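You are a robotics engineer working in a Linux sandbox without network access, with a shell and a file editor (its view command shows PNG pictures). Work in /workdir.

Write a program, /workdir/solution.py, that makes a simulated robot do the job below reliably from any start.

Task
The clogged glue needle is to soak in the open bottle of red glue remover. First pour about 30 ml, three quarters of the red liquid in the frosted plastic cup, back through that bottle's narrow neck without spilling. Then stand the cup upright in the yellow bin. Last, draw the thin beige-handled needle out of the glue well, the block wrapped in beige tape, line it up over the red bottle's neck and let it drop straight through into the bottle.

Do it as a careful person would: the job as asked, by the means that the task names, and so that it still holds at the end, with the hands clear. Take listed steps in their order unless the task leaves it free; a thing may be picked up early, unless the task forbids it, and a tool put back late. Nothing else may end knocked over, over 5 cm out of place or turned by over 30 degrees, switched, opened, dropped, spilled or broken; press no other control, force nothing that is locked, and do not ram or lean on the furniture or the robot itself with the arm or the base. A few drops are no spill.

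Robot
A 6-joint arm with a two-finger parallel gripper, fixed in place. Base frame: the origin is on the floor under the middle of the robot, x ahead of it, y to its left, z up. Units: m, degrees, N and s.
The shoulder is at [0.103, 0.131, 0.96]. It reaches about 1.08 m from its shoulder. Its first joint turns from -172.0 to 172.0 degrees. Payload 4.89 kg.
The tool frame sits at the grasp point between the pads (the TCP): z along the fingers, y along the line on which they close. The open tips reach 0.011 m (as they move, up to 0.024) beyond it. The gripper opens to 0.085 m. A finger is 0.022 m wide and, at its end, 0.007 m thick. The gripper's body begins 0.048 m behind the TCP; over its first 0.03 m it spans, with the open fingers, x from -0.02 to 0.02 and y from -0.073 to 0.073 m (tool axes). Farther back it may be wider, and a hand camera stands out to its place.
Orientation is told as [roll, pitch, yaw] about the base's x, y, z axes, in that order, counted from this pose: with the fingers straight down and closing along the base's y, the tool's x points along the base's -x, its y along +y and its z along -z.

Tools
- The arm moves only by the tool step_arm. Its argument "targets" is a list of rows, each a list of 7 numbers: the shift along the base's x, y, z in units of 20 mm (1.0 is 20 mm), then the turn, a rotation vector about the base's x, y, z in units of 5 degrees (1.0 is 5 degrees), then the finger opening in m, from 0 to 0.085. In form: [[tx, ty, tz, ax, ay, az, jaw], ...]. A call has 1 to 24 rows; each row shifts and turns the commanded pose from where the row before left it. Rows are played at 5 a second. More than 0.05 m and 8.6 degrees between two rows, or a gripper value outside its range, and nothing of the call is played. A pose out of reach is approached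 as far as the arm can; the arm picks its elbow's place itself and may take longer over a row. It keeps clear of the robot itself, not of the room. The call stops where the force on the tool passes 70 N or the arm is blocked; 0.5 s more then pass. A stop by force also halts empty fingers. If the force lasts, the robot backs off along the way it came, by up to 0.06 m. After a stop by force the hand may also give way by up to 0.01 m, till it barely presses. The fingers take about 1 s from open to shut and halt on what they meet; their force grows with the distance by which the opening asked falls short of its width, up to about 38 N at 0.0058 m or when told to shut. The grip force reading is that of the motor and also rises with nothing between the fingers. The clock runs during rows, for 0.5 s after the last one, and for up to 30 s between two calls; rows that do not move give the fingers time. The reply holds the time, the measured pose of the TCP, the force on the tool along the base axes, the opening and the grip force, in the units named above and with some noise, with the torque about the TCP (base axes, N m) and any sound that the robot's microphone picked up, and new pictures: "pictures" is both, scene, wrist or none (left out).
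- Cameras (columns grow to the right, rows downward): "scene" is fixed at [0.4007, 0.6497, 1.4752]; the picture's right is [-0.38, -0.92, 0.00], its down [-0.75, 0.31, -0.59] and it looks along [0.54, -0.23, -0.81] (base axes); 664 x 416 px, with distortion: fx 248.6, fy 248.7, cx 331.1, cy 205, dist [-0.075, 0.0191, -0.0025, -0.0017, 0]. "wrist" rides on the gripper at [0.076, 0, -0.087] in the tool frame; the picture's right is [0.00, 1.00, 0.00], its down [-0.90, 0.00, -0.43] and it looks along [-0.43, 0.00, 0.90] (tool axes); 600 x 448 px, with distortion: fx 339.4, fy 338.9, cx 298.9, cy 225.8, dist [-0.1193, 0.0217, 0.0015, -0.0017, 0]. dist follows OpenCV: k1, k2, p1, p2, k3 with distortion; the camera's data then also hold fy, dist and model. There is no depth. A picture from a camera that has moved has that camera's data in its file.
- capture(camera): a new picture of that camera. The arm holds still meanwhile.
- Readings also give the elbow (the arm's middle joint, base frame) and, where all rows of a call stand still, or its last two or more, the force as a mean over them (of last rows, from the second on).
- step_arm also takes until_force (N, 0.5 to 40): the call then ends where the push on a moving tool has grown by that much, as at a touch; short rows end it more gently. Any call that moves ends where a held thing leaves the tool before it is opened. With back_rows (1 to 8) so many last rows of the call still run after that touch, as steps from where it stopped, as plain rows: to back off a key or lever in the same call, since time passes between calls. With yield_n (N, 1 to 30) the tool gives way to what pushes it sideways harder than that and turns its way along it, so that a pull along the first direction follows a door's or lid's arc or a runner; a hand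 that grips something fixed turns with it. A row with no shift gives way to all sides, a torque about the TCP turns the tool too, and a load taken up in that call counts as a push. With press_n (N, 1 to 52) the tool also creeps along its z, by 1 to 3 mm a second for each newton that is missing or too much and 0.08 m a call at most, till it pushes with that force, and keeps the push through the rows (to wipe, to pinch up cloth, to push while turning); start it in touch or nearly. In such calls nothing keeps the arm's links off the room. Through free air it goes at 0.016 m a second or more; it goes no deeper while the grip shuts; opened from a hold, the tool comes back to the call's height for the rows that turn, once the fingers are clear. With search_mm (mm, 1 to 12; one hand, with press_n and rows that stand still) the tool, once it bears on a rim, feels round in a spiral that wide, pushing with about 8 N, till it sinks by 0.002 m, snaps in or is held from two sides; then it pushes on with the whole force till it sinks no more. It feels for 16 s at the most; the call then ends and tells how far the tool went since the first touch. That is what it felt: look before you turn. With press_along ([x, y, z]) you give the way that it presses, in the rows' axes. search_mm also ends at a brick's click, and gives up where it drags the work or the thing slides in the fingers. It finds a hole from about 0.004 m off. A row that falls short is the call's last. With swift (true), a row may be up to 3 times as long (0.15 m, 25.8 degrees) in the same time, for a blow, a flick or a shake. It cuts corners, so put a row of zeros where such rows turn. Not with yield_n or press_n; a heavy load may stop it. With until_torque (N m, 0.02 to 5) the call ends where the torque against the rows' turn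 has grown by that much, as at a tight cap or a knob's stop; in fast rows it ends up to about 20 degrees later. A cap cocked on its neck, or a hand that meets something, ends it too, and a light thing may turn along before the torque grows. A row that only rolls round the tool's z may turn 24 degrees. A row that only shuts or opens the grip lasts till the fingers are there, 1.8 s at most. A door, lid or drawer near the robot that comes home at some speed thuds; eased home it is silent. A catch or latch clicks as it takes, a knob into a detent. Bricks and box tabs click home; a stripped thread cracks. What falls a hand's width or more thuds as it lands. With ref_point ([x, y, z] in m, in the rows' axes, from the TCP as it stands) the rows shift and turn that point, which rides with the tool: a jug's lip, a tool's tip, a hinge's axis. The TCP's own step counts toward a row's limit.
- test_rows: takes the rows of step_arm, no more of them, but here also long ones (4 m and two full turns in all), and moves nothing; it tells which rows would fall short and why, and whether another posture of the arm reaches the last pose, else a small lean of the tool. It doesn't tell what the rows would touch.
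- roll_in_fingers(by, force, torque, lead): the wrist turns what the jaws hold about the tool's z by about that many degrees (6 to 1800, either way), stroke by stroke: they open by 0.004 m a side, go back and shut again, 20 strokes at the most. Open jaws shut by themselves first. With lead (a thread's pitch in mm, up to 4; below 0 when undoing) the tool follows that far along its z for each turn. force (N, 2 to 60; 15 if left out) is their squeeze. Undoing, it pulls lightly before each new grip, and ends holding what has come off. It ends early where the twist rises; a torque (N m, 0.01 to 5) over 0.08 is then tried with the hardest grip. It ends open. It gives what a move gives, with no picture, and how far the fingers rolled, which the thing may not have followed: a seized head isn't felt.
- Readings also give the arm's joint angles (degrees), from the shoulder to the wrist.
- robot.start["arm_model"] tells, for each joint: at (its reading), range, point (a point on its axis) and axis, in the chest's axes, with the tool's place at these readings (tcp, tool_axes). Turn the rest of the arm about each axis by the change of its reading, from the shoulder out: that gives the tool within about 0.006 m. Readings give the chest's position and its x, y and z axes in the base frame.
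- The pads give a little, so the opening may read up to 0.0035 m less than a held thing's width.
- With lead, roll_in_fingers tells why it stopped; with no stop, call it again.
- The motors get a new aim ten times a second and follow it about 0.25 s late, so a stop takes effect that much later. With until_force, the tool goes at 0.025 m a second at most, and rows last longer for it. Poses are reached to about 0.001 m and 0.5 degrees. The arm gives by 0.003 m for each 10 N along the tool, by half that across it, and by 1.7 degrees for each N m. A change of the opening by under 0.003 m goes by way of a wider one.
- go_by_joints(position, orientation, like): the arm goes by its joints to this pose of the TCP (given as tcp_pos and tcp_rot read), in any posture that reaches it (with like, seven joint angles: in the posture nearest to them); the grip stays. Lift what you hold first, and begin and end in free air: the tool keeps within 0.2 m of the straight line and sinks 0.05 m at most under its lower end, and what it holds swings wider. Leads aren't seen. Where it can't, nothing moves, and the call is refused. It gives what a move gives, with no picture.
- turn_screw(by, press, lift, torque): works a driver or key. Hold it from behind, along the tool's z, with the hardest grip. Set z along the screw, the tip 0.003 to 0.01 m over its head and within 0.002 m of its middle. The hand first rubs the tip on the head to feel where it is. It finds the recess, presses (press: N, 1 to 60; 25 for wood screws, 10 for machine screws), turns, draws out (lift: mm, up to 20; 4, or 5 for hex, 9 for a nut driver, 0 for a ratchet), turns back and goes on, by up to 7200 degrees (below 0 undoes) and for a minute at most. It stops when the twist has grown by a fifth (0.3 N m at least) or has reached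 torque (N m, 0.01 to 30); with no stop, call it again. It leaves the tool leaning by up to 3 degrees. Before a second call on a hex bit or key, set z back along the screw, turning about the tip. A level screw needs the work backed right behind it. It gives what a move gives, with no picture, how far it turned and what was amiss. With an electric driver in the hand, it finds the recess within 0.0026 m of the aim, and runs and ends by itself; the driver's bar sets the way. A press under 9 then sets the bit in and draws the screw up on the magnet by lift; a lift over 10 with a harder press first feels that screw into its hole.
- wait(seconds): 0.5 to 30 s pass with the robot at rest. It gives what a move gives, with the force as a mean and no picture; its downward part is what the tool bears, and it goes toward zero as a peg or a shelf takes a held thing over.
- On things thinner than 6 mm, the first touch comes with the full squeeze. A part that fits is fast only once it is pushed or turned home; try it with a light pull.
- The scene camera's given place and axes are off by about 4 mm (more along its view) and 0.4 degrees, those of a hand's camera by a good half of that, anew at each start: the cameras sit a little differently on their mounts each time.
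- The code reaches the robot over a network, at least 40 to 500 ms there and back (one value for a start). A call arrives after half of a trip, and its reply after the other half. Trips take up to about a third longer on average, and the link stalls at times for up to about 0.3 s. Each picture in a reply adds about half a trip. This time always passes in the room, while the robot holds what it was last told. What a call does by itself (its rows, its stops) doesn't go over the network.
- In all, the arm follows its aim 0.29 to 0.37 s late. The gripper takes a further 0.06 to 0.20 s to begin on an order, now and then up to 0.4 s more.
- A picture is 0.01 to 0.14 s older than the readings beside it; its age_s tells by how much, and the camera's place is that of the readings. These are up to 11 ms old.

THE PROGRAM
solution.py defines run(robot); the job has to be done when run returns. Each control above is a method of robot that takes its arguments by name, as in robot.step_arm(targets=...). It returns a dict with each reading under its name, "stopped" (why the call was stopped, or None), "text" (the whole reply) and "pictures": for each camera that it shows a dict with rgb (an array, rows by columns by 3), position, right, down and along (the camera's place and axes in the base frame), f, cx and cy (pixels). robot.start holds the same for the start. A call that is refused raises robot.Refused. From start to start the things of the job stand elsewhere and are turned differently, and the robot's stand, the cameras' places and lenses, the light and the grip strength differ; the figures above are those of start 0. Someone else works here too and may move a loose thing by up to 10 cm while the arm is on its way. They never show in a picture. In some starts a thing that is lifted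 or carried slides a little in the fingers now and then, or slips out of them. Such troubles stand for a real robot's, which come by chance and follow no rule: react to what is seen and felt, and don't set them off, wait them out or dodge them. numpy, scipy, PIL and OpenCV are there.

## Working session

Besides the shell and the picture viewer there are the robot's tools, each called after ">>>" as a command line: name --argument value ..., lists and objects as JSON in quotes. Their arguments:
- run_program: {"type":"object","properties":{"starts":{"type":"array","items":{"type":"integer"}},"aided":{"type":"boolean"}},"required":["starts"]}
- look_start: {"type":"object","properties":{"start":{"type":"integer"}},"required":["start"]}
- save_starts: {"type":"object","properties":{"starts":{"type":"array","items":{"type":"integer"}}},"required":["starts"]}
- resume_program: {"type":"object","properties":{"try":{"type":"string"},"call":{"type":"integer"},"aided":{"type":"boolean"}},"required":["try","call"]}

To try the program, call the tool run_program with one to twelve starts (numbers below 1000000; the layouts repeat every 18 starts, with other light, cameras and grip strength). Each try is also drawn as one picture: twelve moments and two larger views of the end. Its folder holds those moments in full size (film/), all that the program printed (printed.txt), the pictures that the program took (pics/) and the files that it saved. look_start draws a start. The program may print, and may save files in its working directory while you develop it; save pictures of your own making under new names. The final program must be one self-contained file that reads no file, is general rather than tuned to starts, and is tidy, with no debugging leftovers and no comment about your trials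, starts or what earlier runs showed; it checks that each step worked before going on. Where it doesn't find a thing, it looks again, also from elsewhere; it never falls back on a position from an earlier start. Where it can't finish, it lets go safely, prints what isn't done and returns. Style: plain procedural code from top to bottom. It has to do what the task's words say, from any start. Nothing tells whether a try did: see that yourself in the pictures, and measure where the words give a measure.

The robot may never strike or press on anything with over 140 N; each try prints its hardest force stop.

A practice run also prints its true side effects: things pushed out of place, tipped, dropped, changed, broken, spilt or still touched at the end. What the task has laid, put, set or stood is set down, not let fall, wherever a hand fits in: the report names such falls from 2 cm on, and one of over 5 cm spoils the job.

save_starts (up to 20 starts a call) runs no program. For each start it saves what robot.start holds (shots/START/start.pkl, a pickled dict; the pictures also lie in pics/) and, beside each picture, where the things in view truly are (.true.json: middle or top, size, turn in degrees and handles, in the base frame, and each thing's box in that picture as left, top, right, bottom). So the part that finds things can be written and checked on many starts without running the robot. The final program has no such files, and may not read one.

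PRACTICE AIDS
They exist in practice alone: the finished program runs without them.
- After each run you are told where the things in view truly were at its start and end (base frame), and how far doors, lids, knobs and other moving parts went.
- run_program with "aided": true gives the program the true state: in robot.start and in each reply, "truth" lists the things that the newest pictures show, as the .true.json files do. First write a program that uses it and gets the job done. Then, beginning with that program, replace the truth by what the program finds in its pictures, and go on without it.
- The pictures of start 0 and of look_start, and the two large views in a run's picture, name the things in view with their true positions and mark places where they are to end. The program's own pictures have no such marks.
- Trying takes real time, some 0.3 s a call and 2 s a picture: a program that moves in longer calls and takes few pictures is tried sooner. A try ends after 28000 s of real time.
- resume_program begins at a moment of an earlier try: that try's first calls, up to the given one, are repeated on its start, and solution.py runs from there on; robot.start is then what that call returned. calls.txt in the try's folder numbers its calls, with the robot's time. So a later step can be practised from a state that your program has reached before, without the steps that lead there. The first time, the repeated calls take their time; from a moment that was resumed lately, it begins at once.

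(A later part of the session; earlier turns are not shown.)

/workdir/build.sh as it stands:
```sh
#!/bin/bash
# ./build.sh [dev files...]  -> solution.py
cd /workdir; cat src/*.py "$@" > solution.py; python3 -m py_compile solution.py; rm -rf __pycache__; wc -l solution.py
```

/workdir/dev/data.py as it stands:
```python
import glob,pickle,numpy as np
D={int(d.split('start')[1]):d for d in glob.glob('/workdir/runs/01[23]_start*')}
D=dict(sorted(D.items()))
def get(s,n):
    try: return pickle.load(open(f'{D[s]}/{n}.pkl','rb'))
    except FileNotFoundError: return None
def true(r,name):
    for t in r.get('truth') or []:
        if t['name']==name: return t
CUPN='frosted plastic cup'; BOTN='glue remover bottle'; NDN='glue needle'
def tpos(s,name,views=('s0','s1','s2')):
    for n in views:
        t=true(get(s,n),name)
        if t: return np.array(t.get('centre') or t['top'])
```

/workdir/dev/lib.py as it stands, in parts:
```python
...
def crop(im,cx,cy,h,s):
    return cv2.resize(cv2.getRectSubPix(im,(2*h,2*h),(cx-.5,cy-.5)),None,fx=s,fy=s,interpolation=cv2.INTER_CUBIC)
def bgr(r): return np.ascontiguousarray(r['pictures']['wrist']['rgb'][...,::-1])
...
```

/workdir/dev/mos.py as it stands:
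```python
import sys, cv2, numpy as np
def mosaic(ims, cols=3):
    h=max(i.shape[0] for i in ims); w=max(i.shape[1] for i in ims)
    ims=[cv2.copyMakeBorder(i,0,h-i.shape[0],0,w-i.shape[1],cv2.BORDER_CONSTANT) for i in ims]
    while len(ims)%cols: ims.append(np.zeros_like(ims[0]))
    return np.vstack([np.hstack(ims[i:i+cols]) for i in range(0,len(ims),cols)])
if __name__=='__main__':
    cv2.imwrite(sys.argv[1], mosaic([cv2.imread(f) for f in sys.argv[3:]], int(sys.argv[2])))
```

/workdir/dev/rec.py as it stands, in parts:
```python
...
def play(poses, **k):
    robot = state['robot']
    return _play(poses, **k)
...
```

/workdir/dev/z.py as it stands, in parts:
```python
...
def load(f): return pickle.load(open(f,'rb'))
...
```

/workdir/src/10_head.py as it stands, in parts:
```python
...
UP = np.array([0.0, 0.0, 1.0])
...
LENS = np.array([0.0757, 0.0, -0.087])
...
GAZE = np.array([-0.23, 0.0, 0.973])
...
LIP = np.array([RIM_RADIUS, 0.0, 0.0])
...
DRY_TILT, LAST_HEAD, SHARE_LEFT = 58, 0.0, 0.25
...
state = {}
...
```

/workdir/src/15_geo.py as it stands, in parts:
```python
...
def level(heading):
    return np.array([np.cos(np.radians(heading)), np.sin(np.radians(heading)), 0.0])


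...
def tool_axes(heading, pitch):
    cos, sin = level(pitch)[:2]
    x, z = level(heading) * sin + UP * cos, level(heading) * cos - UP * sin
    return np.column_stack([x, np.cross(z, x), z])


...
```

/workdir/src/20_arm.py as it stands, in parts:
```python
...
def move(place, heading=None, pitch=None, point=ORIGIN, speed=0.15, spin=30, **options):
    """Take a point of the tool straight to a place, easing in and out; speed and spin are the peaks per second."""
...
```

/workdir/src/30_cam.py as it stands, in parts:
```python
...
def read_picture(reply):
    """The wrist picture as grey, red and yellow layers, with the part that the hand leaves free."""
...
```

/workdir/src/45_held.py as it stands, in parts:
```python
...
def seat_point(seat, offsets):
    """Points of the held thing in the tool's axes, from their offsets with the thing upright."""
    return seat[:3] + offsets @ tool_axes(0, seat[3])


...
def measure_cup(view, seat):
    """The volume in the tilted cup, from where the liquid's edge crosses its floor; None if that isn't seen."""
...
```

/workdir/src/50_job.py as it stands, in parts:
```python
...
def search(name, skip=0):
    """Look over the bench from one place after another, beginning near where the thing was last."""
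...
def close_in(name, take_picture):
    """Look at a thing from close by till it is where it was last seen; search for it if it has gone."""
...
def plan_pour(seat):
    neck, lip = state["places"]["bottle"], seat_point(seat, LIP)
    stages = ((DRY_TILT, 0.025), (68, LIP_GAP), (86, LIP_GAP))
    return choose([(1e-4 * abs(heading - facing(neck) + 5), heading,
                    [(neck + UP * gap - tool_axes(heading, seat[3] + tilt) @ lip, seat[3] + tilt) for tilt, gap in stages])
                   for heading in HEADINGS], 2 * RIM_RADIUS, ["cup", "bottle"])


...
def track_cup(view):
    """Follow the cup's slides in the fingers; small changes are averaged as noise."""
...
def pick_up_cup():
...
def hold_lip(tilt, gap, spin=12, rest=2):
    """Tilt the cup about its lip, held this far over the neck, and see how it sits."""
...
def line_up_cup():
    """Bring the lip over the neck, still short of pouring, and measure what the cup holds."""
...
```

```bash
cd /workdir; for s in 1 9 17; do echo == $s; sed -n '/look_at_bottle/,/hover_over_bin/p' runs/015_start$s/log.txt | cut -c1-150; done
```

```text
== 1
p7 call 14 t47.0 close_in/look_at_bottle h221 p112.5 w0.0651
      spot_bottle 0.66 [0.7436 0.6964 0.8818]
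      fit_held_cup 0.51 [ 0.0067 -0.0002 -0.0134 68.4254] tilt 44.1 lip [ 61.2  -0.  111.6]
p8 call 16 t55.2 line_up_cup/hold_lip h185 p126.5 w0.0651
      fit_held_cup 0.53 [ 0.0069 -0.0003 -0.0139 68.873 ] tilt 57.5 lip [-2.9  0.3 20. ]
      neck 0.64 [0.7433 0.6964 0.8821]
      measure_cup 41.82074037139796
p9 call 17 t57.5 tip_cup/hold_lip h185 p131.3 w0.0651
      fit_held_cup 0.47 [ 0.0067  0.0002 -0.0146 68.9257] tilt 62.5 lip [-4.3 -0.2  7.1]
p10 call 18 t60.1 tip_cup/hold_lip h185 p134.5 w0.0651
      fit_held_cup 0.47 [ 0.0065 -0.     -0.0141 68.555 ] tilt 65.6 lip [-3.7  0.2  7.1]
p11 call 19 t62.3 tip_cup/hold_lip h185 p136.9 w0.0651
      fit_held_cup 0.41 [ 0.0068  0.0002 -0.0147 69.4704] tilt 67.3 lip [-3.   1.4  7. ]
p12 call 20 t64.8 tip_cup/hold_lip h185 p139.9 w0.0651
      fit_held_cup 0.38 [ 0.0068  0.0002 -0.0148 69.6634] tilt 70.2 lip [-3.1 -0.4  7.4]
p13 call 21 t67.3 tip_cup/hold_lip h185 p142.7 w0.0651
      fit_held_cup 0.38 [ 0.0069  0.0003 -0.0149 69.6888] tilt 73.0 lip [-3.4  0.4  6.5]
p14 call 22 t69.7 tip_cup/hold_lip h185 p145.4 w0.0651
      fit_held_cup 0.38 [ 0.0073  0.0004 -0.0149 69.4981] tilt 76.0 lip [-3.5  0.3  6.3]
p15 call 23 t72.0 tip_cup/hold_lip h185 p148.0 w0.0651
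      fit_held_cup 0.37 [ 0.0073  0.0002 -0.0148 69.5002] tilt 78.5 lip [-2.7  0.9  5.8]
p16 call 24 t74.2 tip_cup/hold_lip h185 p148.0 w0.0651
      fit_held_cup 0.36 [ 0.0072  0.0002 -0.0144 68.9419] tilt 79.0 lip [-4.1  0.5  6.4]
p17 call 25 t77.7 tip_cup/hold_lip h185 p135.2 w0.0651
      fit_held_cup 0.47 [ 0.0064  0.     -0.0142 69.135 ] tilt 66.0 lip [-4.3  0.9  7.5]
p18 call 26 t81.0 line_up_cup/hold_lip h185 p127.2 w0.0651
      fit_held_cup 0.54 [ 0.0068 -0.0002 -0.0139 69.0903] tilt 58.2 lip [-4.4  1.3 19.9]
      neck 0.66 [0.7433 0.6965 0.8825]
      measure_cup 19.3828223492911
p19 call 27 t84.6 tip_cup/hold_lip h185 p138.6 w0.0651
      fit_held_cup 0.39 [ 0.0067  0.0001 -0.0146 69.071 ] tilt 69.5 lip [-4.2  0.   7.6]
p20 call 28 t87.1 tip_cup/hold_lip h185 p141.6 w0.0651
      fit_held_cup 0.39 [ 0.0069  0.0001 -0.0147 69.0764] tilt 72.7 lip [-4.  -0.4  7.3]
p21 call 29 t89.4 tip_cup/hold_lip h185 p143.9 w0.0651
      fit_held_cup 0.36 [ 0.007   0.0004 -0.0148 69.1375] tilt 74.8 lip [-3.9 -0.1  6.3]
p22 call 30 t91.6 tip_cup/hold_lip h185 p146.3 w0.0651
      fit_held_cup 0.34 [ 0.0069  0.0003 -0.0145 69.5806] tilt 76.5 lip [-4.5  0.2  7.6]
p23 call 31 t93.9 tip_cup/hold_lip h185 p148.9 w0.0651
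      fit_held_cup 0.35 [ 0.0071  0.0003 -0.015  69.976 ] tilt 78.7 lip [-3.9  0.7  7.1]
p24 call 32 t96.3 tip_cup/hold_lip h185 p151.6 w0.0651
      fit_held_cup 0.34 [ 0.0067  0.0001 -0.0145 69.3058] tilt 82.3 lip [-5.1  0.5  7. ]
p25 call 33 t98.6 tip_cup/hold_lip h185 p151.4 w0.0651
      fit_held_cup 0.33 [ 0.0073  0.     -0.0142 68.8159] tilt 82.8 lip [-4.7  1.1  6. ]
p26 call 34 t102.5 tip_cup/hold_lip h185 p135.1 w0.0651
      fit_held_cup 0.48 [ 0.0069 -0.0002 -0.0138 68.5971] tilt 66.7 lip [-3.8  0.9  6.8]
p27 call 35 t105.7 line_up_cup/hold_lip h185 p126.9 w0.0651
      fit_held_cup 0.55 [ 0.0069 -0.0001 -0.0141 68.8709] tilt 58.2 lip [-3.3  0.3 20.8]
      neck 0.67 [0.7432 0.6964 0.8824]
      measure_cup 5.2717808108627064
p28 call 39 t119.9 close_in/hover_over_bin h123 p68.9 w0.0651
== 9
p7 call 14 t48.0 close_in/look_at_bottle h246 p113.1 w0.068
      spot_bottle 0.70 [0.3811 0.9352 0.8824]
      fit_held_cup 0.51 [ 0.0103 -0.0002 -0.0257 74.1043] tilt 39.1 lip [ 75.7   0.9 124.4]
p8 call 16 t55.0 line_up_cup/hold_lip h245 p132.1 w0.068
      fit_held_cup 0.55 [ 0.01   -0.0004 -0.0256 74.1364] tilt 57.8 lip [-4.  -0.1 19.1]
      neck 0.64 [0.3815 0.9354 0.8827]
      measure_cup 36.947220961326266
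p9 call 17 t57.6 tip_cup/hold_lip h245 p138.1 w0.068
      fit_held_cup 0.52 [ 0.0101 -0.0005 -0.0255 74.0833] tilt 63.9 lip [-4.2  0.   7.3]
p10 call 18 t60.0 tip_cup/hold_lip h245 p141.1 w0.068
      fit_held_cup 0.51 [ 0.01   -0.0003 -0.0253 74.9147] tilt 65.8 lip [-3.5  0.   7.4]
p11 call 19 t62.9 tip_cup/hold_lip h245 p144.5 w0.068
      fit_held_cup 0.48 [ 0.01   -0.0005 -0.0257 74.9784] tilt 69.1 lip [-3.1  1.1  6.5]
p12 call 20 t65.5 tip_cup/hold_lip h245 p147.7 w0.068
      fit_held_cup 0.49 [ 0.0101 -0.0004 -0.0257 74.8586] tilt 72.7 lip [-3.7  0.2  7.5]
p13 call 21 t68.1 tip_cup/hold_lip h245 p150.8 w0.068
      fit_held_cup 0.46 [ 0.0101 -0.0004 -0.0256 74.8795] tilt 75.8 lip [-4.9  0.3  6.9]
p14 call 22 t70.8 tip_cup/hold_lip h245 p153.8 w0.068
      fit_held_cup 0.41 [ 0.0098 -0.0002 -0.0253 74.8932] tilt 78.8 lip [-3.6  0.4  7. ]
p15 call 23 t73.0 tip_cup/hold_lip h245 p153.9 w0.068
      fit_held_cup 0.40 [ 0.0101 -0.0004 -0.0257 74.9471] tilt 78.8 lip [-2.6 -0.4  6.7]
p16 call 24 t76.4 tip_cup/hold_lip h245 p140.9 w0.068
      fit_held_cup 0.44 [ 0.0099 -0.0004 -0.0255 75.0933] tilt 65.9 lip [-4.3  0.7  7.5]
p17 call 25 t79.7 line_up_cup/hold_lip h245 p133.0 w0.068
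      fit_held_cup 0.54 [ 0.01   -0.0003 -0.0258 74.3103] tilt 58.6 lip [-3.6 -0.4 20.1]
      neck 0.66 [0.3816 0.9354 0.8827]
      measure_cup 13.747368258317081
p18 call 26 t83.7 tip_cup/hold_lip h245 p146.2 w0.068
      fit_held_cup 0.38 [ 0.0101 -0.0005 -0.0259 74.1694] tilt 71.8 lip [-4.   0.2  6.8]
p19 call 27 t86.1 tip_cup/hold_lip h245 p149.0 w0.068
      fit_held_cup 0.39 [ 0.0097 -0.0002 -0.025  75.0184] tilt 73.7 lip [-4.5 -0.6  7.3]
p20 call 28 t88.3 tip_cup/hold_lip h245 p151.4 w0.068
      fit_held_cup 0.39 [ 0.0096 -0.0002 -0.0246 74.8634] tilt 76.2 lip [-4.8  0.4  7.2]
p21 call 29 t90.4 tip_cup/hold_lip h245 p153.6 w0.068
      fit_held_cup 0.39 [ 0.01   -0.0005 -0.0257 74.9759] tilt 78.3 lip [-2.9  0.4  6.4]
p22 call 30 t92.4 tip_cup/hold_lip h245 p155.8 w0.068
      fit_held_cup 0.39 [ 0.01   -0.0001 -0.0246 74.7641] tilt 80.8 lip [-4.2 -0.8  7. ]
p23 call 31 t94.6 tip_cup/hold_lip h245 p155.7 w0.068
      fit_held_cup 0.38 [ 0.0096 -0.0002 -0.0246 74.9764] tilt 80.6 lip [-4.2 -0.7  7.2]
p24 call 32 t98.2 tip_cup/hold_lip h245 p140.9 w0.068
      fit_held_cup 0.45 [ 0.0098 -0.     -0.0248 74.8784] tilt 66.1 lip [-3.5 -0.8  6.3]
p25 call 33 t101.5 line_up_cup/hold_lip h245 p132.9 w0.068
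      fit_held_cup 0.53 [ 0.01   -0.0004 -0.0255 74.2132] tilt 58.7 lip [-3.6  0.2 19.5]
      neck 0.69 [0.3816 0.9353 0.8827]
      measure_cup 7.277333931755052
p26 call 38 t120.2 close_in/hover_over_bin h183 p74.6 w0.068
== 17
p7 call 13 t45.9 close_in/look_at_bottle h238 p113.5 w0.0682
      spot_bottle 0.66 [0.5071 0.8913 0.8831]
      fit_held_cup 0.49 [ 0.0066 -0.     -0.0156 68.9431] tilt 44.7 lip [ 65.    2.2 111.9]
p8 call 15 t52.8 line_up_cup/hold_lip h240 p127.2 w0.0682
      fit_held_cup 0.48 [ 0.0067  0.0002 -0.0159 69.0697] tilt 58.1 lip [-3.6  0.3 19.6]
      neck 0.63 [0.507  0.8926 0.8827]
      measure_cup 40.30343630864399
p9 call 16 t55.2 tip_cup/hold_lip h240 p132.2 w0.0682
      fit_held_cup 0.45 [ 0.0068  0.0002 -0.0159 69.1423] tilt 63.1 lip [-4.   0.4  6.5]
p10 call 17 t57.7 tip_cup/hold_lip h240 p135.2 w0.0682
      fit_held_cup 0.43 [ 0.0066  0.0001 -0.0157 69.3144] tilt 65.9 lip [-4.8  0.2  6.9]
p11 call 18 t60.1 tip_cup/hold_lip h240 p137.8 w0.0682
      fit_held_cup 0.43 [ 0.0063  0.0002 -0.0159 69.6645] tilt 68.2 lip [-4.3  0.4  8.2]
p12 call 19 t62.6 tip_cup/hold_lip h240 p140.5 w0.0682
      fit_held_cup 0.40 [ 0.0065  0.0001 -0.016  70.5039] tilt 69.7 lip [-3.5  0.2  7.3]
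p13 call 20 t65.3 tip_cup/hold_lip h240 p143.6 w0.0682
      fit_held_cup 0.38 [ 0.007   0.0004 -0.0164 70.5222] tilt 73.0 lip [-3.3 -0.2  7.4]
p14 call 21 t67.8 tip_cup/hold_lip h240 p146.4 w0.0682
      fit_held_cup 0.37 [ 0.007   0.0005 -0.0167 70.6864] tilt 75.7 lip [-3.8 -0.1  6.5]
p15 call 22 t70.4 tip_cup/hold_lip h240 p149.1 w0.0682
      fit_held_cup 0.35 [ 0.007   0.0004 -0.0165 70.5463] tilt 78.5 lip [-4.5  0.   7.5]
p16 call 23 t72.7 tip_cup/hold_lip h240 p149.1 w0.0682
      fit_held_cup 0.34 [ 0.0071  0.0004 -0.0166 70.52  ] tilt 78.5 lip [-4.3  0.   7.3]
p17 call 24 t76.2 tip_cup/hold_lip h240 p136.5 w0.0682
      fit_held_cup 0.47 [ 0.0066  0.0001 -0.0159 69.503 ] tilt 67.0 lip [-5.4  0.5  6.9]
p18 call 25 t79.5 line_up_cup/hold_lip h240 p128.0 w0.0682
      fit_held_cup 0.53 [ 0.0066  0.0002 -0.016  69.5691] tilt 58.6 lip [-4.5  0.6 19.5]
      neck 0.67 [0.5069 0.8923 0.8831]
      measure_cup 13.840474173199892
p19 call 26 t83.7 tip_cup/hold_lip h240 p141.3 w0.0682
      fit_held_cup 0.35 [ 0.0064  0.0001 -0.0158 69.4003] tilt 71.7 lip [-5.1  0.5  6.7]
p20 call 27 t86.2 tip_cup/hold_lip h240 p144.1 w0.0682
      fit_held_cup 0.31 [ 0.0069  0.0004 -0.0165 70.846 ] tilt 73.0 lip [-3.6  0.1  6.9]
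p21 call 28 t89.2 tip_cup/hold_lip h240 p147.6 w0.0682
      fit_held_cup 0.36 [ 0.0069  0.0005 -0.0165 70.7071] tilt 76.8 lip [-3.3  0.4  7. ]
p22 call 29 t91.9 tip_cup/hold_lip h240 p150.6 w0.0682
      fit_held_cup 0.38 [ 0.0067  0.0005 -0.0166 70.8677] tilt 79.8 lip [-3.6  0.5  7. ]
p23 call 30 t94.2 tip_cup/hold_lip h240 p150.9 w0.0682
      fit_held_cup 0.40 [ 0.0071  0.0004 -0.0164 70.688 ] tilt 80.0 lip [-3.6  0.5  6.6]
p24 call 31 t98.0 tip_cup/hold_lip h240 p136.7 w0.0682
      fit_held_cup 0.44 [ 0.0066  0.0001 -0.0158 69.5735] tilt 67.0 lip [-5.6  0.7  6.5]
p25 call 32 t101.3 line_up_cup/hold_lip h240 p128.1 w0.0682
      fit_held_cup 0.53 [ 0.0068  0.0001 -0.0162 69.6568] tilt 58.5 lip [-4.1  1.  20. ]
      neck 0.68 [0.507  0.8922 0.8828]
      measure_cup 8.426015787276794
p26 call 36 t118.7 close_in/hover_over_bin h330 p69.9 w0.0682
```

```bash
cd /workdir && cat >> dev/lib.py <<'E'
def pic(run,s,n):
    r=pickle.load(open(glob.glob(f'/workdir/runs/{run:03d}_start{s}/p{n:03d}.pkl')[0],'rb')); state.update(r['state']); return r
def label(im,t):
    cv2.putText(im,str(t),(5,20),0,.7,(0,200,0),2); return im
def save(ims,cols): cv2.imwrite('/workdir/pics/m.png',mosaic(ims,cols))
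E
cat > dev/t_p.py <<'E'
from lib import *
ims=[]
for s,ns in ((1,(8,13,16,18,27)),(9,(8,12,15,17,25)),(17,(8,13,16,18,25))):
    for n in ns:
        r=pic(15,s,n); ims.append(label(np.ascontiguousarray(crop(bgr(r),300,215,120,1.5)[::-1,::-1]),f'{s} {n}'))
save(ims,5)
E
python3 dev/t_p.py
```

```text
(no output)
```

View /workdir/pics/m.png

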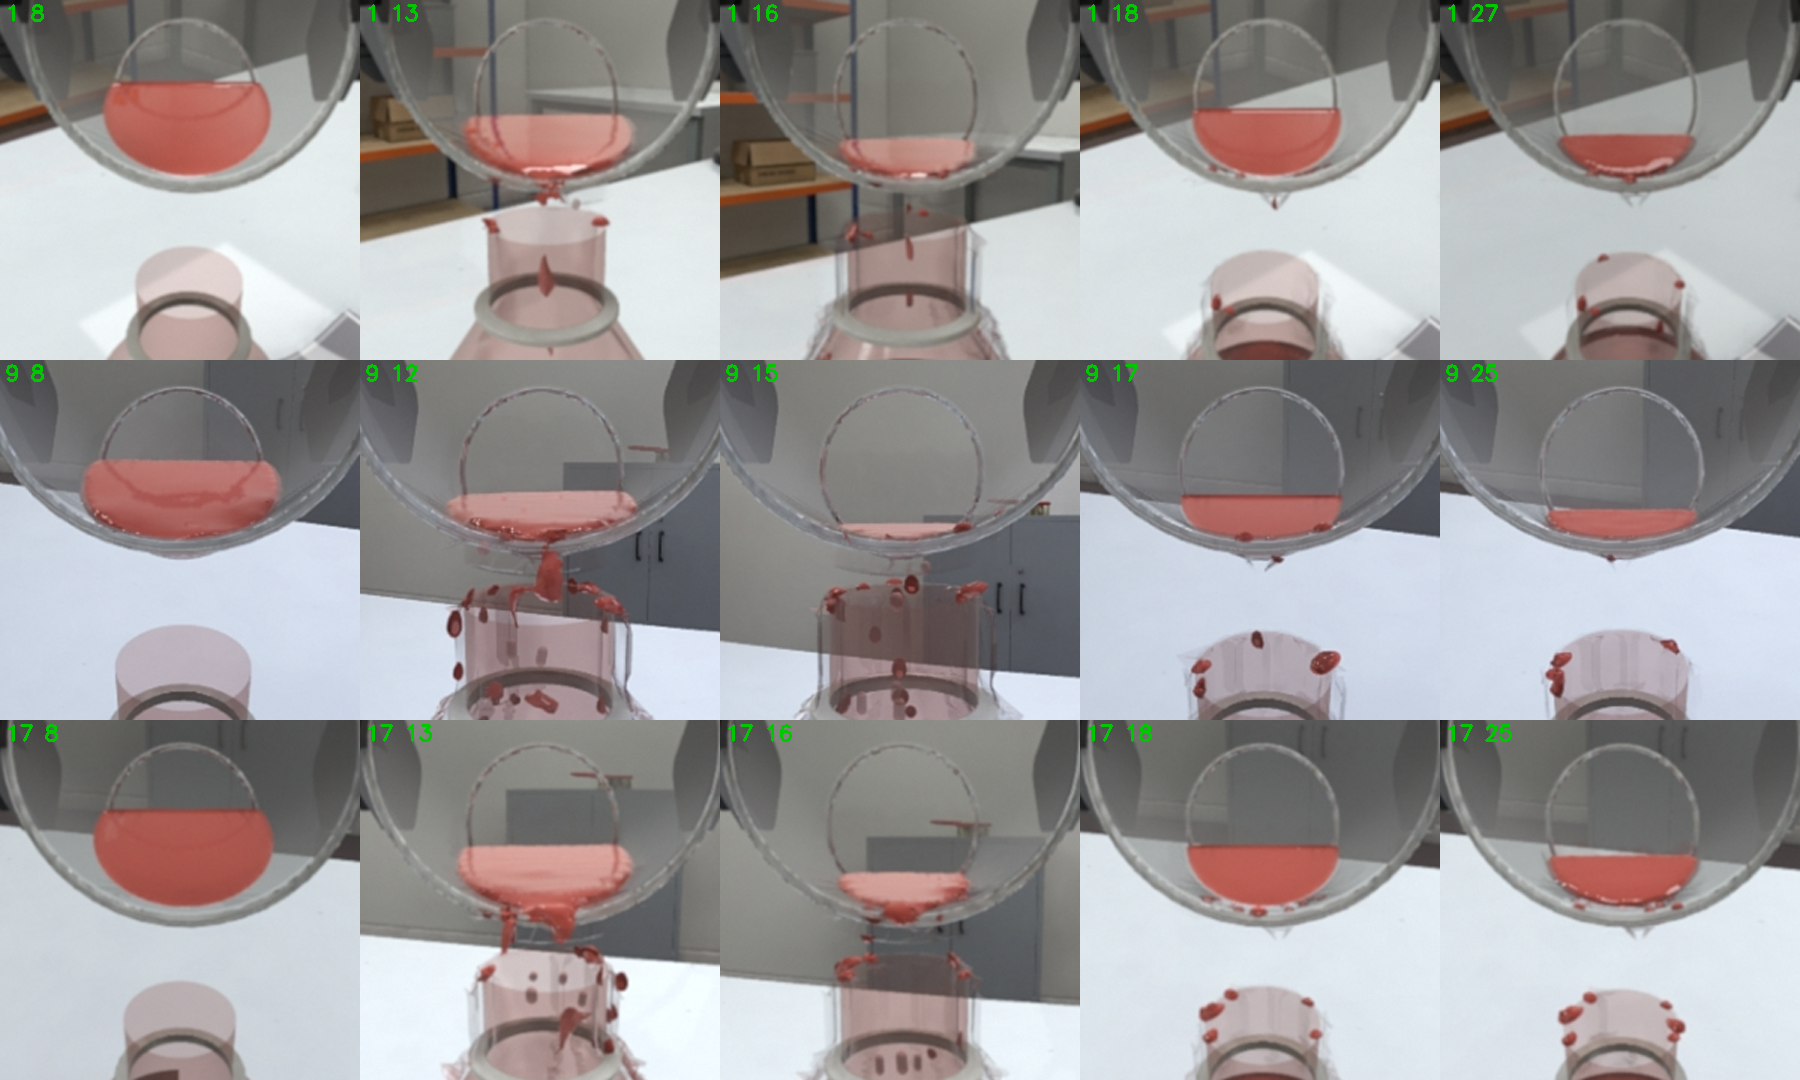

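```bash
cd /workdir && cat > dev/t_p.py <<'E'
from lib import *
ims=[]
for s,ns in ((1,(8,18,27)),(9,(8,17,25)),(17,(8,18,25))):
    for n in ns:
        r=pic(15,s,n); print(s,n,{k:v for k,v in r.items() if 'force' in k or 'torque' in k})
    last=len(glob.glob(f'runs/015_start{s}/p*.pkl'))
    for n in (7,last-1,last):
        r=pic(15,s,n); ims.append(label(np.ascontiguousarray(crop(bgr(r),300,{7:110,last:150}.get(n,230),100,2.5)[::-1,::-1]),f'{s} {n}'))
print(r['text'])
save(ims,3)
E
python3 dev/t_p.py; cat dev/e4.py dev/e5.py; tail -n 30 runs/009_start0/printed.txt | cut -c1-200
```

```text
1 8 {'force': [0.6, 0.4, -0.3], 'mean force': [-0.07, -0.16, -0.28], 'wrist_torque': [0.01, -0.01, 0.0], 'gripper_force': 24.2}
1 18 {'force': [0.0, -0.1, -0.7], 'mean force': [-0.04, 0.21, -0.25], 'wrist_torque': [0.0, 0.01, 0.04], 'gripper_force': 24.3}
1 27 {'force': [-0.1, -0.5, -0.6], 'mean force': [0.2, 0.15, -0.2], 'wrist_torque': [-0.02, 0.0, -0.01], 'gripper_force': 23.9}
9 8 {'force': [-0.6, 0.3, -0.4], 'mean force': [0.11, -0.01, -0.3], 'wrist_torque': [-0.03, -0.03, 0.01], 'gripper_force': 23.0}
9 17 {'force': [0.1, 0.2, -0.8], 'mean force': [-0.04, -0.04, -0.02], 'wrist_torque': [-0.01, 0.0, 0.02], 'gripper_force': 23.0}
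9 25 {'force': [-0.2, -0.4, -0.3], 'mean force': [0.05, 0.11, -0.12], 'wrist_torque': [-0.01, -0.01, -0.01], 'gripper_force': 23.4}
17 8 {'force': [0.0, 0.1, 0.1], 'mean force': [0.05, 0.07, -0.49], 'wrist_torque': [-0.04, 0.02, -0.01], 'gripper_force': 24.9}
17 18 {'force': [0.1, -0.3, 0.5], 'mean force': [-0.13, -0.23, -0.27], 'wrist_torque': [-0.05, 0.0, 0.01], 'gripper_force': 25.2}
17 25 {'force': [-0.3, -0.1, 0.3], 'mean force': [-0.21, 0.15, -0.17], 'wrist_torque': [0.0, 0.02, 0.03], 'gripper_force': 24.9}
clock: 150.2
tcp_pos: [0.4783, 0.8361, 0.9771]
tcp_rot: [0.1, -29.8, 63.6]
force: [0.3, 0.4, 0.0]
mean force: [0.21, -0.16, -0.09]
wrist_torque: [0.03, 0.01, -0.02]
gripper_width: 0.0854
gripper_force: 0.1
joint angles: [53.9, 51.7, 0.0, 50.8, 132.0, 85.2, -8.4]
elbow: [0.2494, 0.274, 1.222]
joints allow a turn about the tool's z of: [180.0, -160.0]
chest position: [-0.0, 0.0001, 0.9601]
chest axes: [[1.0, 0.0, 0.0], [0.0, 1.0, 0.0], [0.0, 0.0, 1.0]]
def run(robot):
    init(robot,0.06)
    off,side,gap,rate=nextparam()
    bot=np.array([0.568,0.781,0.883]); P=57; az2=250
    h2=np.array([np.cos(np.radians(az2)),np.sin(np.radians(az2)),0]); y2=np.cross(UP,h2)
    lip=tool(0,55).T@np.array([0.035,0,0.028])
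    tgt=bot+h2*off/1000+y2*side/1000+UP*gap/1000
    r=mv(tgt+UP*0.004,az2,P+66,ref=lip,turn=1,step=0.01,pics='wrist',rest=2); keep('a',r)
    r=mv(tgt,az2,P+74,ref=lip,turn=rate/5,ease=False,pics='wrist'); keep('b',r)
    r=mv(tgt,az2,P+78,ref=lip,turn=rate/5,ease=False,pics='wrist'); keep('c',r)
    r=play([],rest=10,pics='wrist'); rep('d',r,'cup')
    r=mv(tgt+UP*0.006,az2,P+62,ref=lip,turn=3)
    r=mv(tgt+UP*0.05,pics='both'); keep('e',r)
def run(robot):
    init(robot)
    c=np.array([0.50,0.48,0.75])
    for i,(az,pi,d) in enumerate([(225,90,0.33),(225,120,0.3),(135,90,0.33),(135,115,0.30),(315,90,0.33),(315,70,0.3),(385,60,0.3),(385,85,0.33)]):
        R=tool(az,pi); p=c-R@np.array([-0.43,0,0.903])*d-R@np.array([0.076,0,-0.087])
        r=mv(p,az,pi,turn=8,pics='both' if i in (0,2) else 'wrist',rest=1); rep('v%d'%i,r)
    for w in (0.06,0.03,0.012,0.0):
        r=play([],jaw=w,rest=5,pics='both'); rep('w%g'%w,r)
PARAM (-2,4,9,2.5)
d t 74.3 err [0.6474 0.3659 0.3939] [-0.12 -0.03 -0.07] w 0.0647 19.6 [0.04, -0.1, -0.17] {}
      {'name': 'frosted plastic cup', 'centre': [0.591, 0.829, 0.917], 'yaw': 169.0, 'tilt': 78, 'foot_top_z': [0.857, 0.977]}
```

View /workdir/pics/m.png

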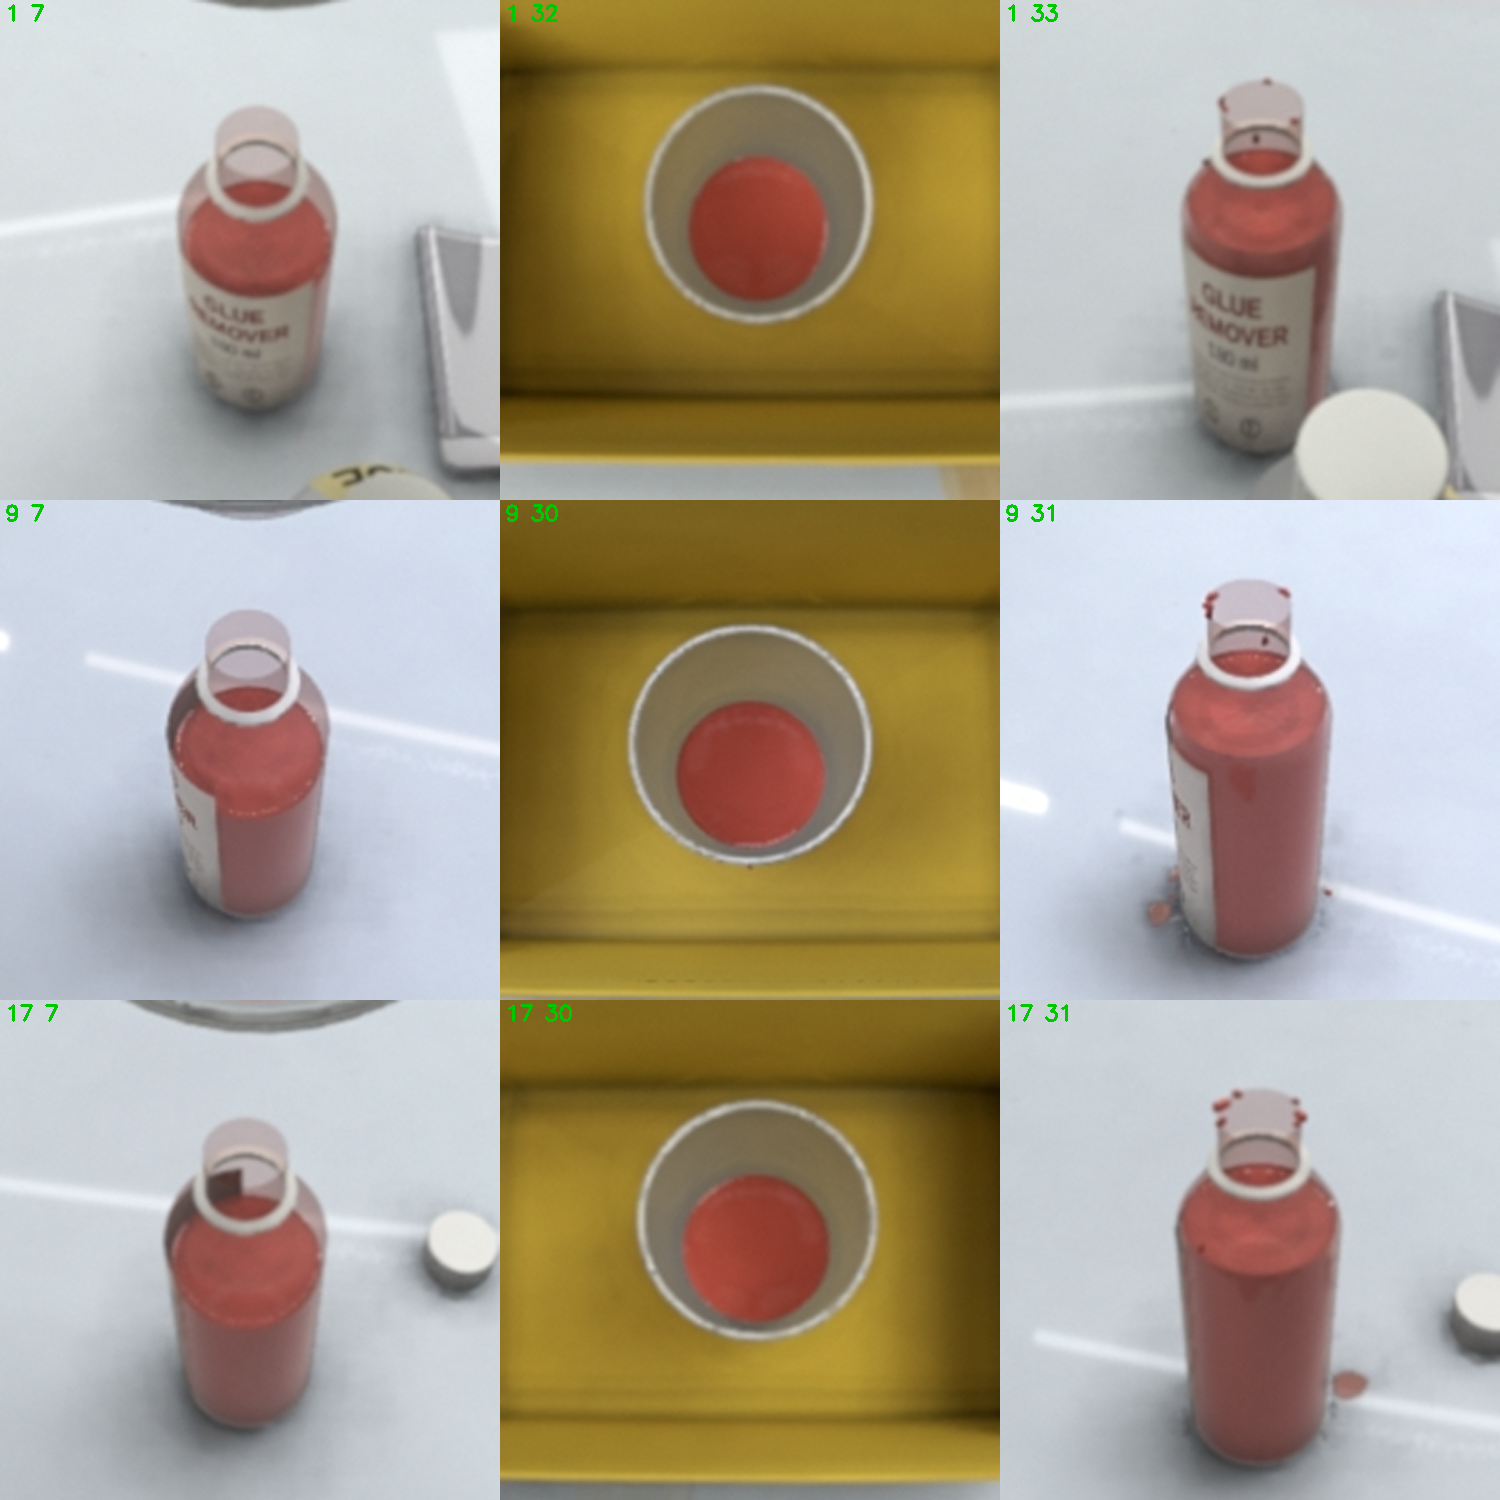

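```bash
cd /workdir && cat > dev/x1.py <<'E'
import os
_s = int(os.getcwd().split('start')[-1])
RATE, LIP_SHORT, LIP_GAP = {17: (0.5, 0.002, 0.005), 9: (0.5, 0.004, 0.005), 5: (1.0, 0.002, 0.005), 2: (0.5, 0.000, 0.005), 3: (0.3, 0.002, 0.005), 4: (1.0, 0.004, 0.005)}[_s]
def bottle_view():
    n = state["places"]["bottle"]
    hold_lip(DRY_TILT, 0.05, rest=0)
    move(n - UP * 0.035, None, state["seat"][3] + DRY_TILT, LENS + 0.2 * GAZE, speed=0.05, picture=True, rest=8)
    hold_lip(DRY_TILT, 0.05, rest=0)
def ramp(a, b, rate):
    aim = state["places"]["bottle"] - level(state["heading"]) * LIP_SHORT + UP * LIP_GAP
    seat = state["seat"]; lip = seat_point(seat, LIP); poses = []
    p0 = state["tcp"] + state["axes"] @ lip; q0 = state["pitch"]
    for t in np.linspace(0, 1, int((b - a) / rate * 5) + 2)[1:]:
        R = tool_axes(state["heading"], q0 + t * (seat[3] + b - q0)); poses.append((p0 + (aim - p0) * min(1, 3 * t) - R @ lip, R))
    state["pitch"] = seat[3] + b
    v = read_picture(play(poses, rest=0, picture=True)); track_cup(v); measure_cup(v, state["seat"])
def pour():
    pick_up_cup()
    track_cup(close_in("bottle", look_at_bottle))
    plan = plan_pour(state["seat"]); seat = state["seat"]
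    move(state["places"]["bottle"] + UP * 0.08, plan[0], seat[3] + DRY_TILT - 8, seat_point(seat, LIP), speed=0.08, spin=20, rest=0)
    bottle_view()
    line_up_cup()
    hold_lip(64, 0.007, spin=6); hold_lip(67.5, LIP_GAP + 0.001, spin=3)
    T = np.linspace(67.5, 79, 7)
    for a, b in zip(T, T[1:]): ramp(a, b, RATE)
    v = hold_lip(79, LIP_GAP, rest=4); measure_cup(v, state["seat"])
    v = hold_lip(70, 0.007, rest=3); measure_cup(v, state["seat"])
    for rest in (1, 0, 8):
        v = hold_lip(DRY_TILT, 0.02, rest=rest); measure_cup(v, state["seat"])
    bottle_view()
    hold_lip(DRY_TILT, 0.02); hold_lip(70, 0.007); hold_lip(78, LIP_GAP, spin=5)
    ramp(78, 84, 1); ramp(84, 92, 2); hold_lip(92, LIP_GAP, rest=6); hold_lip(70, 0.007)
    bottle_view()
def bin_the_cup(): pass
def drop_the_needle(): pass
E
./build.sh dev/rec.py dev/x1.py
```

```text
1172 solution.py
```

>>> run_program --starts '[17,9,5,2,3,4]'

```text
start 17: the program ran to its end; ended at 167 s after 47 calls; force stops 0; side effects: rinse cup is still touched; picture: runs/016_start17/film.png
truly, at the start (base frame, m): frosted plastic cup middle [0.523, 0.69, 0.793], turned 37.0 degrees; glue remover bottle middle [0.507, 0.892, 0.816], turned -150.0 degrees; glue needle middle [0.547, 0.556, 0.788], turned -44.0 degrees
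truly, at the end (base frame, m): frosted plastic cup middle [0.426, 0.725, 1.009], turned -14.0 degrees; glue remover bottle middle [0.507, 0.892, 0.816], turned -150.0 degrees; glue needle middle [0.547, 0.556, 0.788], turned -44.0 degrees; lid middle [0.654, 0.652, 0.868], turned 115.0 degrees; tank hull middle [0.279, 0.769, 0.759], turned 35.0 degrees; armour plate middle [0.429, 0.583, 0.751], turned 5.0 degrees; glue bottle middle [0.654, 0.652, 0.811], turned 115.0 degrees; taped glue well middle [0.549, 0.55, 0.769], turned -45.0 degrees; black dipping cap middle [0.495, 0.529, 0.754], turned -45.0 degrees; tank hull middle [0.401, 0.498, 0.762], turned -58.0 degrees; lid middle [0.601, 0.884, 0.758], turned -45.0 degrees; spare wheel middle [0.622, 0.578, 0.751], turned -45.0 degrees; hatch cover middle [0.64, 0.556, 0.752], turned -5.0 degrees; spare wheel middle [0.656, 0.578, 0.753], turned -45.0 degrees; hatch cover middle [0.635, 0.543, 0.752], turned -45.0 degrees; hatch cover middle [0.653, 0.556, 0.755], turned 25.0 degrees
truly, parts that move: tweezer arm turns from 0 (shut) to 6 (open) degrees: -0 at the start, -0 to -0 on the way, -0 at the end
Done.

start 9: the program ran to its end; ended at 167 s after 48 calls; force stops 0; side effects: rinse cup is still touched; picture: runs/016_start9/film.png
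truly, at the start (base frame, m): frosted plastic cup middle [0.331, 0.827, 0.793], turned -167.0 degrees; glue remover bottle middle [0.381, 0.935, 0.816], turned -106.0 degrees; glue needle middle [0.476, 0.556, 0.788], turned -44.0 degrees; tweezer arm middle [0.41, 0.4, 0.757], turned to -0.0 degrees (shut 0.0, open 6.0); steel tweezers middle [0.417, 0.403, 0.757], turned 123.0 degrees
truly, at the end (base frame, m): frosted plastic cup middle [0.331, 0.775, 1.01], turned 91.0 degrees; glue remover bottle middle [0.381, 0.935, 0.816], turned -106.0 degrees; glue needle middle [0.476, 0.556, 0.788], turned -44.0 degrees; tank hull middle [0.208, 0.769, 0.759], turned 35.0 degrees; lid middle [0.583, 0.652, 0.868], turned 115.0 degrees; armour plate middle [0.359, 0.583, 0.751], turned 5.0 degrees; lid middle [0.53, 0.884, 0.758], turned -45.0 degrees; glue bottle middle [0.583, 0.652, 0.811], turned 115.0 degrees; taped glue well middle [0.479, 0.55, 0.769], turned -45.0 degrees; black dipping cap middle [0.424, 0.529, 0.754], turned -45.0 degrees; tank hull middle [0.331, 0.498, 0.762], turned -58.0 degrees; spare wheel middle [0.552, 0.578, 0.751], turned -45.0 degrees; spare wheel middle [0.585, 0.578, 0.753], turned -45.0 degrees; hatch cover middle [0.569, 0.556, 0.752], turned -5.0 degrees; hatch cover middle [0.565, 0.543, 0.752], turned -45.0 degrees; hatch cover middle [0.582, 0.555, 0.755], turned 25.0 degrees
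truly, parts that move: tweezer arm turns from 0 (shut) to 6 (open) degrees: -0 at the start, -0 to -0 on the way, -0 at the end; dial turns from 0 (shut) to 355 (open) degrees: 0 at the start, 0 to 0 on the way, 0 at the end
Done.

start 5: the program ran to its end; ended at 155 s after 49 calls; force stops 0; side effects: rinse cup is still touched; picture: runs/016_start5/film.png
truly, at the start (base frame, m): frosted plastic cup middle [0.293, 0.813, 0.793], turned 26.0 degrees; glue remover bottle middle [0.25, 0.602, 0.816], turned 139.0 degrees; glue needle middle [0.441, 0.52, 0.788], turned -44.0 degrees
truly, at the end (base frame, m): frosted plastic cup middle [0.268, 0.639, 1.01], turned -38.0 degrees; glue remover bottle middle [0.25, 0.602, 0.816], turned 139.0 degrees; glue needle middle [0.441, 0.52, 0.788], turned -44.0 degrees; armour plate middle [0.324, 0.547, 0.751], turned 5.0 degrees; tank hull middle [0.173, 0.734, 0.759], turned 35.0 degrees; tank hull middle [0.296, 0.462, 0.762], turned -58.0 degrees; lid middle [0.548, 0.617, 0.868], turned 115.0 degrees; taped glue well middle [0.443, 0.514, 0.769], turned -45.0 degrees; black dipping cap middle [0.389, 0.493, 0.754], turned -45.0 degrees; glue bottle middle [0.548, 0.617, 0.811], turned 115.0 degrees; spare wheel middle [0.517, 0.542, 0.751], turned -45.0 degrees; hook dish middle [0.441, 0.424, 0.757], turned -45.0 degrees; tweezer arm middle [0.375, 0.364, 0.757], turned to -0.0 degrees (shut 0.0, open 6.0); hatch cover middle [0.534, 0.52, 0.752], turned -5.0 degrees; hatch cover middle [0.529, 0.507, 0.752], turned -45.0 degrees; hatch cover middle [0.517, 0.486, 0.751], turned 15.0 degrees
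truly, parts that move: dial turns from 0 (shut) to 355 (open) degrees: 0 at the start, 0 to 0 on the way, 0 at the end; tweezer arm turns from 0 (shut) to 6 (open) degrees: -0 at the start, -0 to -0 on the way, -0 at the end
Done.

start 2: the program ran to its end; ended at 194 s after 53 calls; force stops 0; side effects: rinse cup is still touched; picture: runs/016_start2/film.png
truly, at the start (base frame, m): frosted plastic cup middle [0.42, 0.758, 0.793], turned -1.0 degrees; glue remover bottle middle [0.327, 0.582, 0.816], turned -80.0 degrees; reject bin top [0.775, 0.16, 0.754], turned -68.0 degrees; glue needle middle [0.512, 0.52, 0.788], turned -44.0 degrees
truly, at the end (base frame, m): frosted plastic cup middle [0.35, 0.621, 1.007], turned -67.0 degrees; glue remover bottle middle [0.327, 0.582, 0.816], turned -80.0 degrees; glue needle middle [0.512, 0.52, 0.788], turned -44.0 degrees; armour plate middle [0.394, 0.547, 0.751], turned 5.0 degrees; tank hull middle [0.366, 0.462, 0.762], turned -58.0 degrees; tank hull middle [0.244, 0.734, 0.759], turned 35.0 degrees; lid middle [0.619, 0.617, 0.868], turned 115.0 degrees; taped glue well middle [0.514, 0.514, 0.769], turned -45.0 degrees; black dipping cap middle [0.46, 0.493, 0.754], turned -45.0 degrees; glue bottle middle [0.619, 0.617, 0.811], turned 115.0 degrees; spare wheel middle [0.587, 0.542, 0.751], turned -45.0 degrees; hook dish middle [0.512, 0.424, 0.757], turned -45.0 degrees; tweezer arm middle [0.446, 0.364, 0.757], turned to -0.0 degrees (shut 0.0, open 6.0); hatch cover middle [0.605, 0.52, 0.752], turned -5.0 degrees; hatch cover middle [0.588, 0.486, 0.751], turned 15.0 degrees; hatch cover middle [0.6, 0.507, 0.752], turned -45.0 degrees
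truly, parts that move: tweezer arm turns from 0 (shut) to 6 (open) degrees: -0 at the start, -0 to -0 on the way, -0 at the end
Done.

start 3: the program ran to its end; ended at 179 s after 53 calls; force stops 0; side effects: rinse cup is still touched; picture: runs/016_start3/film.png
truly, at the start (base frame, m): frosted plastic cup middle [0.366, 0.604, 0.793], turned 112.0 degrees; glue remover bottle middle [0.344, 0.834, 0.816], turned -163.0 degrees; reject bin top [0.907, 0.219, 0.754], turned -37.0 degrees; glue needle middle [0.512, 0.52, 0.788], turned -44.0 degrees; tweezer arm middle [0.446, 0.364, 0.757], turned to -0.0 degrees (shut 0.0, open 6.0); steel tweezers middle [0.453, 0.367, 0.757], turned 123.0 degrees; tank hull middle [0.366, 0.462, 0.762], turned -58.0 degrees
truly, at the end (base frame, m): frosted plastic cup middle [0.329, 0.772, 1.008], turned 113.0 degrees; glue remover bottle middle [0.344, 0.834, 0.816], turned -163.0 degrees; reject bin top [0.907, 0.219, 0.754], turned -37.0 degrees; glue needle middle [0.512, 0.52, 0.788], turned -44.0 degrees; tank hull middle [0.244, 0.734, 0.759], turned 35.0 degrees; armour plate middle [0.394, 0.547, 0.751], turned 5.0 degrees; lid middle [0.619, 0.617, 0.868], turned 115.0 degrees; lid middle [0.566, 0.849, 0.758], turned -45.0 degrees; glue bottle middle [0.619, 0.617, 0.811], turned 115.0 degrees; taped glue well middle [0.514, 0.514, 0.769], turned -45.0 degrees; tank hull middle [0.366, 0.462, 0.762], turned -58.0 degrees; black dipping cap middle [0.46, 0.493, 0.754], turned -45.0 degrees; spare wheel middle [0.587, 0.542, 0.751], turned -45.0 degrees
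truly, parts that move: tweezer arm turns from 0 (shut) to 6 (open) degrees: -0 at the start, -0 to -0 on the way, -0 at the end; dial turns from 0 (shut) to 355 (open) degrees: 0 at the start, 0 to 0 on the way, 0 at the end
Done.

start 4: the program ran to its end; ended at 148 s after 48 calls; force stops 0; side effects: rinse cup is still touched; picture: runs/016_start4/film.png
truly, at the start (base frame, m): frosted plastic cup middle [0.394, 0.763, 0.793], turned 0.0 degrees; glue remover bottle middle [0.57, 0.74, 0.816], turned -131.0 degrees; reject bin top [0.843, 0.258, 0.754], turned -23.0 degrees; glue needle middle [0.512, 0.52, 0.788], turned -44.0 degrees
truly, at the end (base frame, m): frosted plastic cup middle [0.525, 0.667, 1.008], turned -70.0 degrees; glue remover bottle middle [0.57, 0.74, 0.816], turned -131.0 degrees; glue needle middle [0.512, 0.52, 0.788], turned -44.0 degrees; lid middle [0.619, 0.617, 0.868], turned 115.0 degrees; glue bottle middle [0.619, 0.617, 0.811], turned 115.0 degrees; taped glue well middle [0.514, 0.514, 0.769], turned -45.0 degrees; spare wheel middle [0.587, 0.542, 0.751], turned -45.0 degrees; spare wheel middle [0.621, 0.543, 0.753], turned -45.0 degrees; domed cream lid middle [0.689, 0.561, 0.779], turned -45.0 degrees; hatch cover middle [0.604, 0.52, 0.752], turned -5.0 degrees; hatch cover middle [0.617, 0.52, 0.755], turned 25.0 degrees; hatch cover middle [0.6, 0.507, 0.752], turned -45.0 degrees; lid middle [0.565, 0.849, 0.758], turned -45.0 degrees; armour plate middle [0.394, 0.547, 0.751], turned 5.0 degrees; wheel dish middle [0.627, 0.515, 0.757], turned -45.0 degrees; armour plate middle [0.64, 0.526, 0.752], turned -5.0 degrees
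truly, parts that move: tweezer arm turns from 0 (shut) to 6 (open) degrees: -0 at the start, -0 to -0 on the way, -0 at the end
Done.
```

```bash
cd /workdir; cat > dev/brief.py <<'E'
import sys,re,glob
for f in sorted(glob.glob(f'/workdir/runs/{int(sys.argv[1]):03d}_start*/log.txt')):
    out=[]; 
    for l in open(f):
        if l[0]=='p': p=l.split(); 
        if l[0]=='p' and 'pour/bottle_view' in l: out.append(f'[{p[0]} B]')
        if 'tilt' in l: tilt=re.search(r'tilt (\S+)',l)[1]
        if 'measure_cup' in l: v=l.split()[-1]; out.append(f"{p[0]}:{tilt}={v[:4]}")
    print(f.split('/')[-2],p[-1],' '.join(out))
E
python3 dev/brief.py 16
```

```text
016_start17 w0.0683 [p9 B] p11:58.1=37.0 p14:68.6=40.0 p15:70.9=38.7 p16:72.8=33.5 p17:74.5=28.3 p18:77.0=24.7 p19:79.0=15.9 p20:79.1=15.0 p21:70.5=11.0 p22:58.9=12.0 p23:58.3=11.8 p24:58.3=11.5 [p26 B] p31:83.0=7.86 p32:91.7=None [p36 B]
016_start2 w0.0658 [p9 B] p11:58.3=36.1 p14:68.7=42.2 p15:71.0=39.3 p16:73.0=0.71 p17:75.0=28.3 p18:77.2=24.1 p19:78.8=1.46 p20:79.0=15.6 p21:69.6=12.3 p22:58.3=13.6 p23:58.4=13.3 p24:58.4=13.3 [p26 B] p31:81.0=21.0 p32:92.5=None [p36 B]
016_start3 w0.0687 [p9 B] p11:58.2=36.0 p14:69.1=41.4 p15:71.0=37.6 p16:73.1=30.8 p17:74.9=24.6 p18:76.7=0.95 p19:78.9=15.1 p20:78.8=2.29 p21:70.2=12.3 p22:58.3=13.5 p23:58.5=13.6 p24:58.4=13.6 [p26 B] p31:83.8=5.37 p32:91.7=23.6 [p36 B]
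016_start4 w0.0701 [p9 B] p11:58.1=37.4 p14:69.4=39.1 p15:70.6=39.2 p16:72.9=35.1 p17:75.0=29.4 p18:77.2=22.1 p19:79.1=17.1 p20:79.2=15.3 p21:69.6=12.4 p22:59.1=13.5 p23:58.4=13.0 p24:58.3=13.2 [p26 B] p31:83.7=5.88 p32:91.6=None [p36 B]
016_start5 w0.066 [p9 B] p11:58.0=35.7 p14:69.1=41.1 p15:71.0=41.2 p16:73.2=37.3 p17:75.1=27.7 p18:76.8=21.6 p19:78.9=1.15 p20:79.0=16.2 p21:69.7=12.7 p22:58.6=13.0 p23:58.6=12.7 p24:57.8=12.5 [p26 B] p31:84.3=9.57 p32:91.9=28.5 [p36 B]
016_start9 w0.0682 [p9 B] p11:57.8=36.0 p14:69.2=39.7 p15:71.3=39.2 p16:72.9=34.1 p17:74.0=27.7 p18:76.8=20.4 p19:79.0=15.9 p20:78.3=15.6 p21:70.7=11.7 p22:59.2=12.6 p23:58.5=11.9 p24:58.4=11.9 [p26 B] p31:83.6=7.85 p32:90.8=19.6 [p36 B]
```

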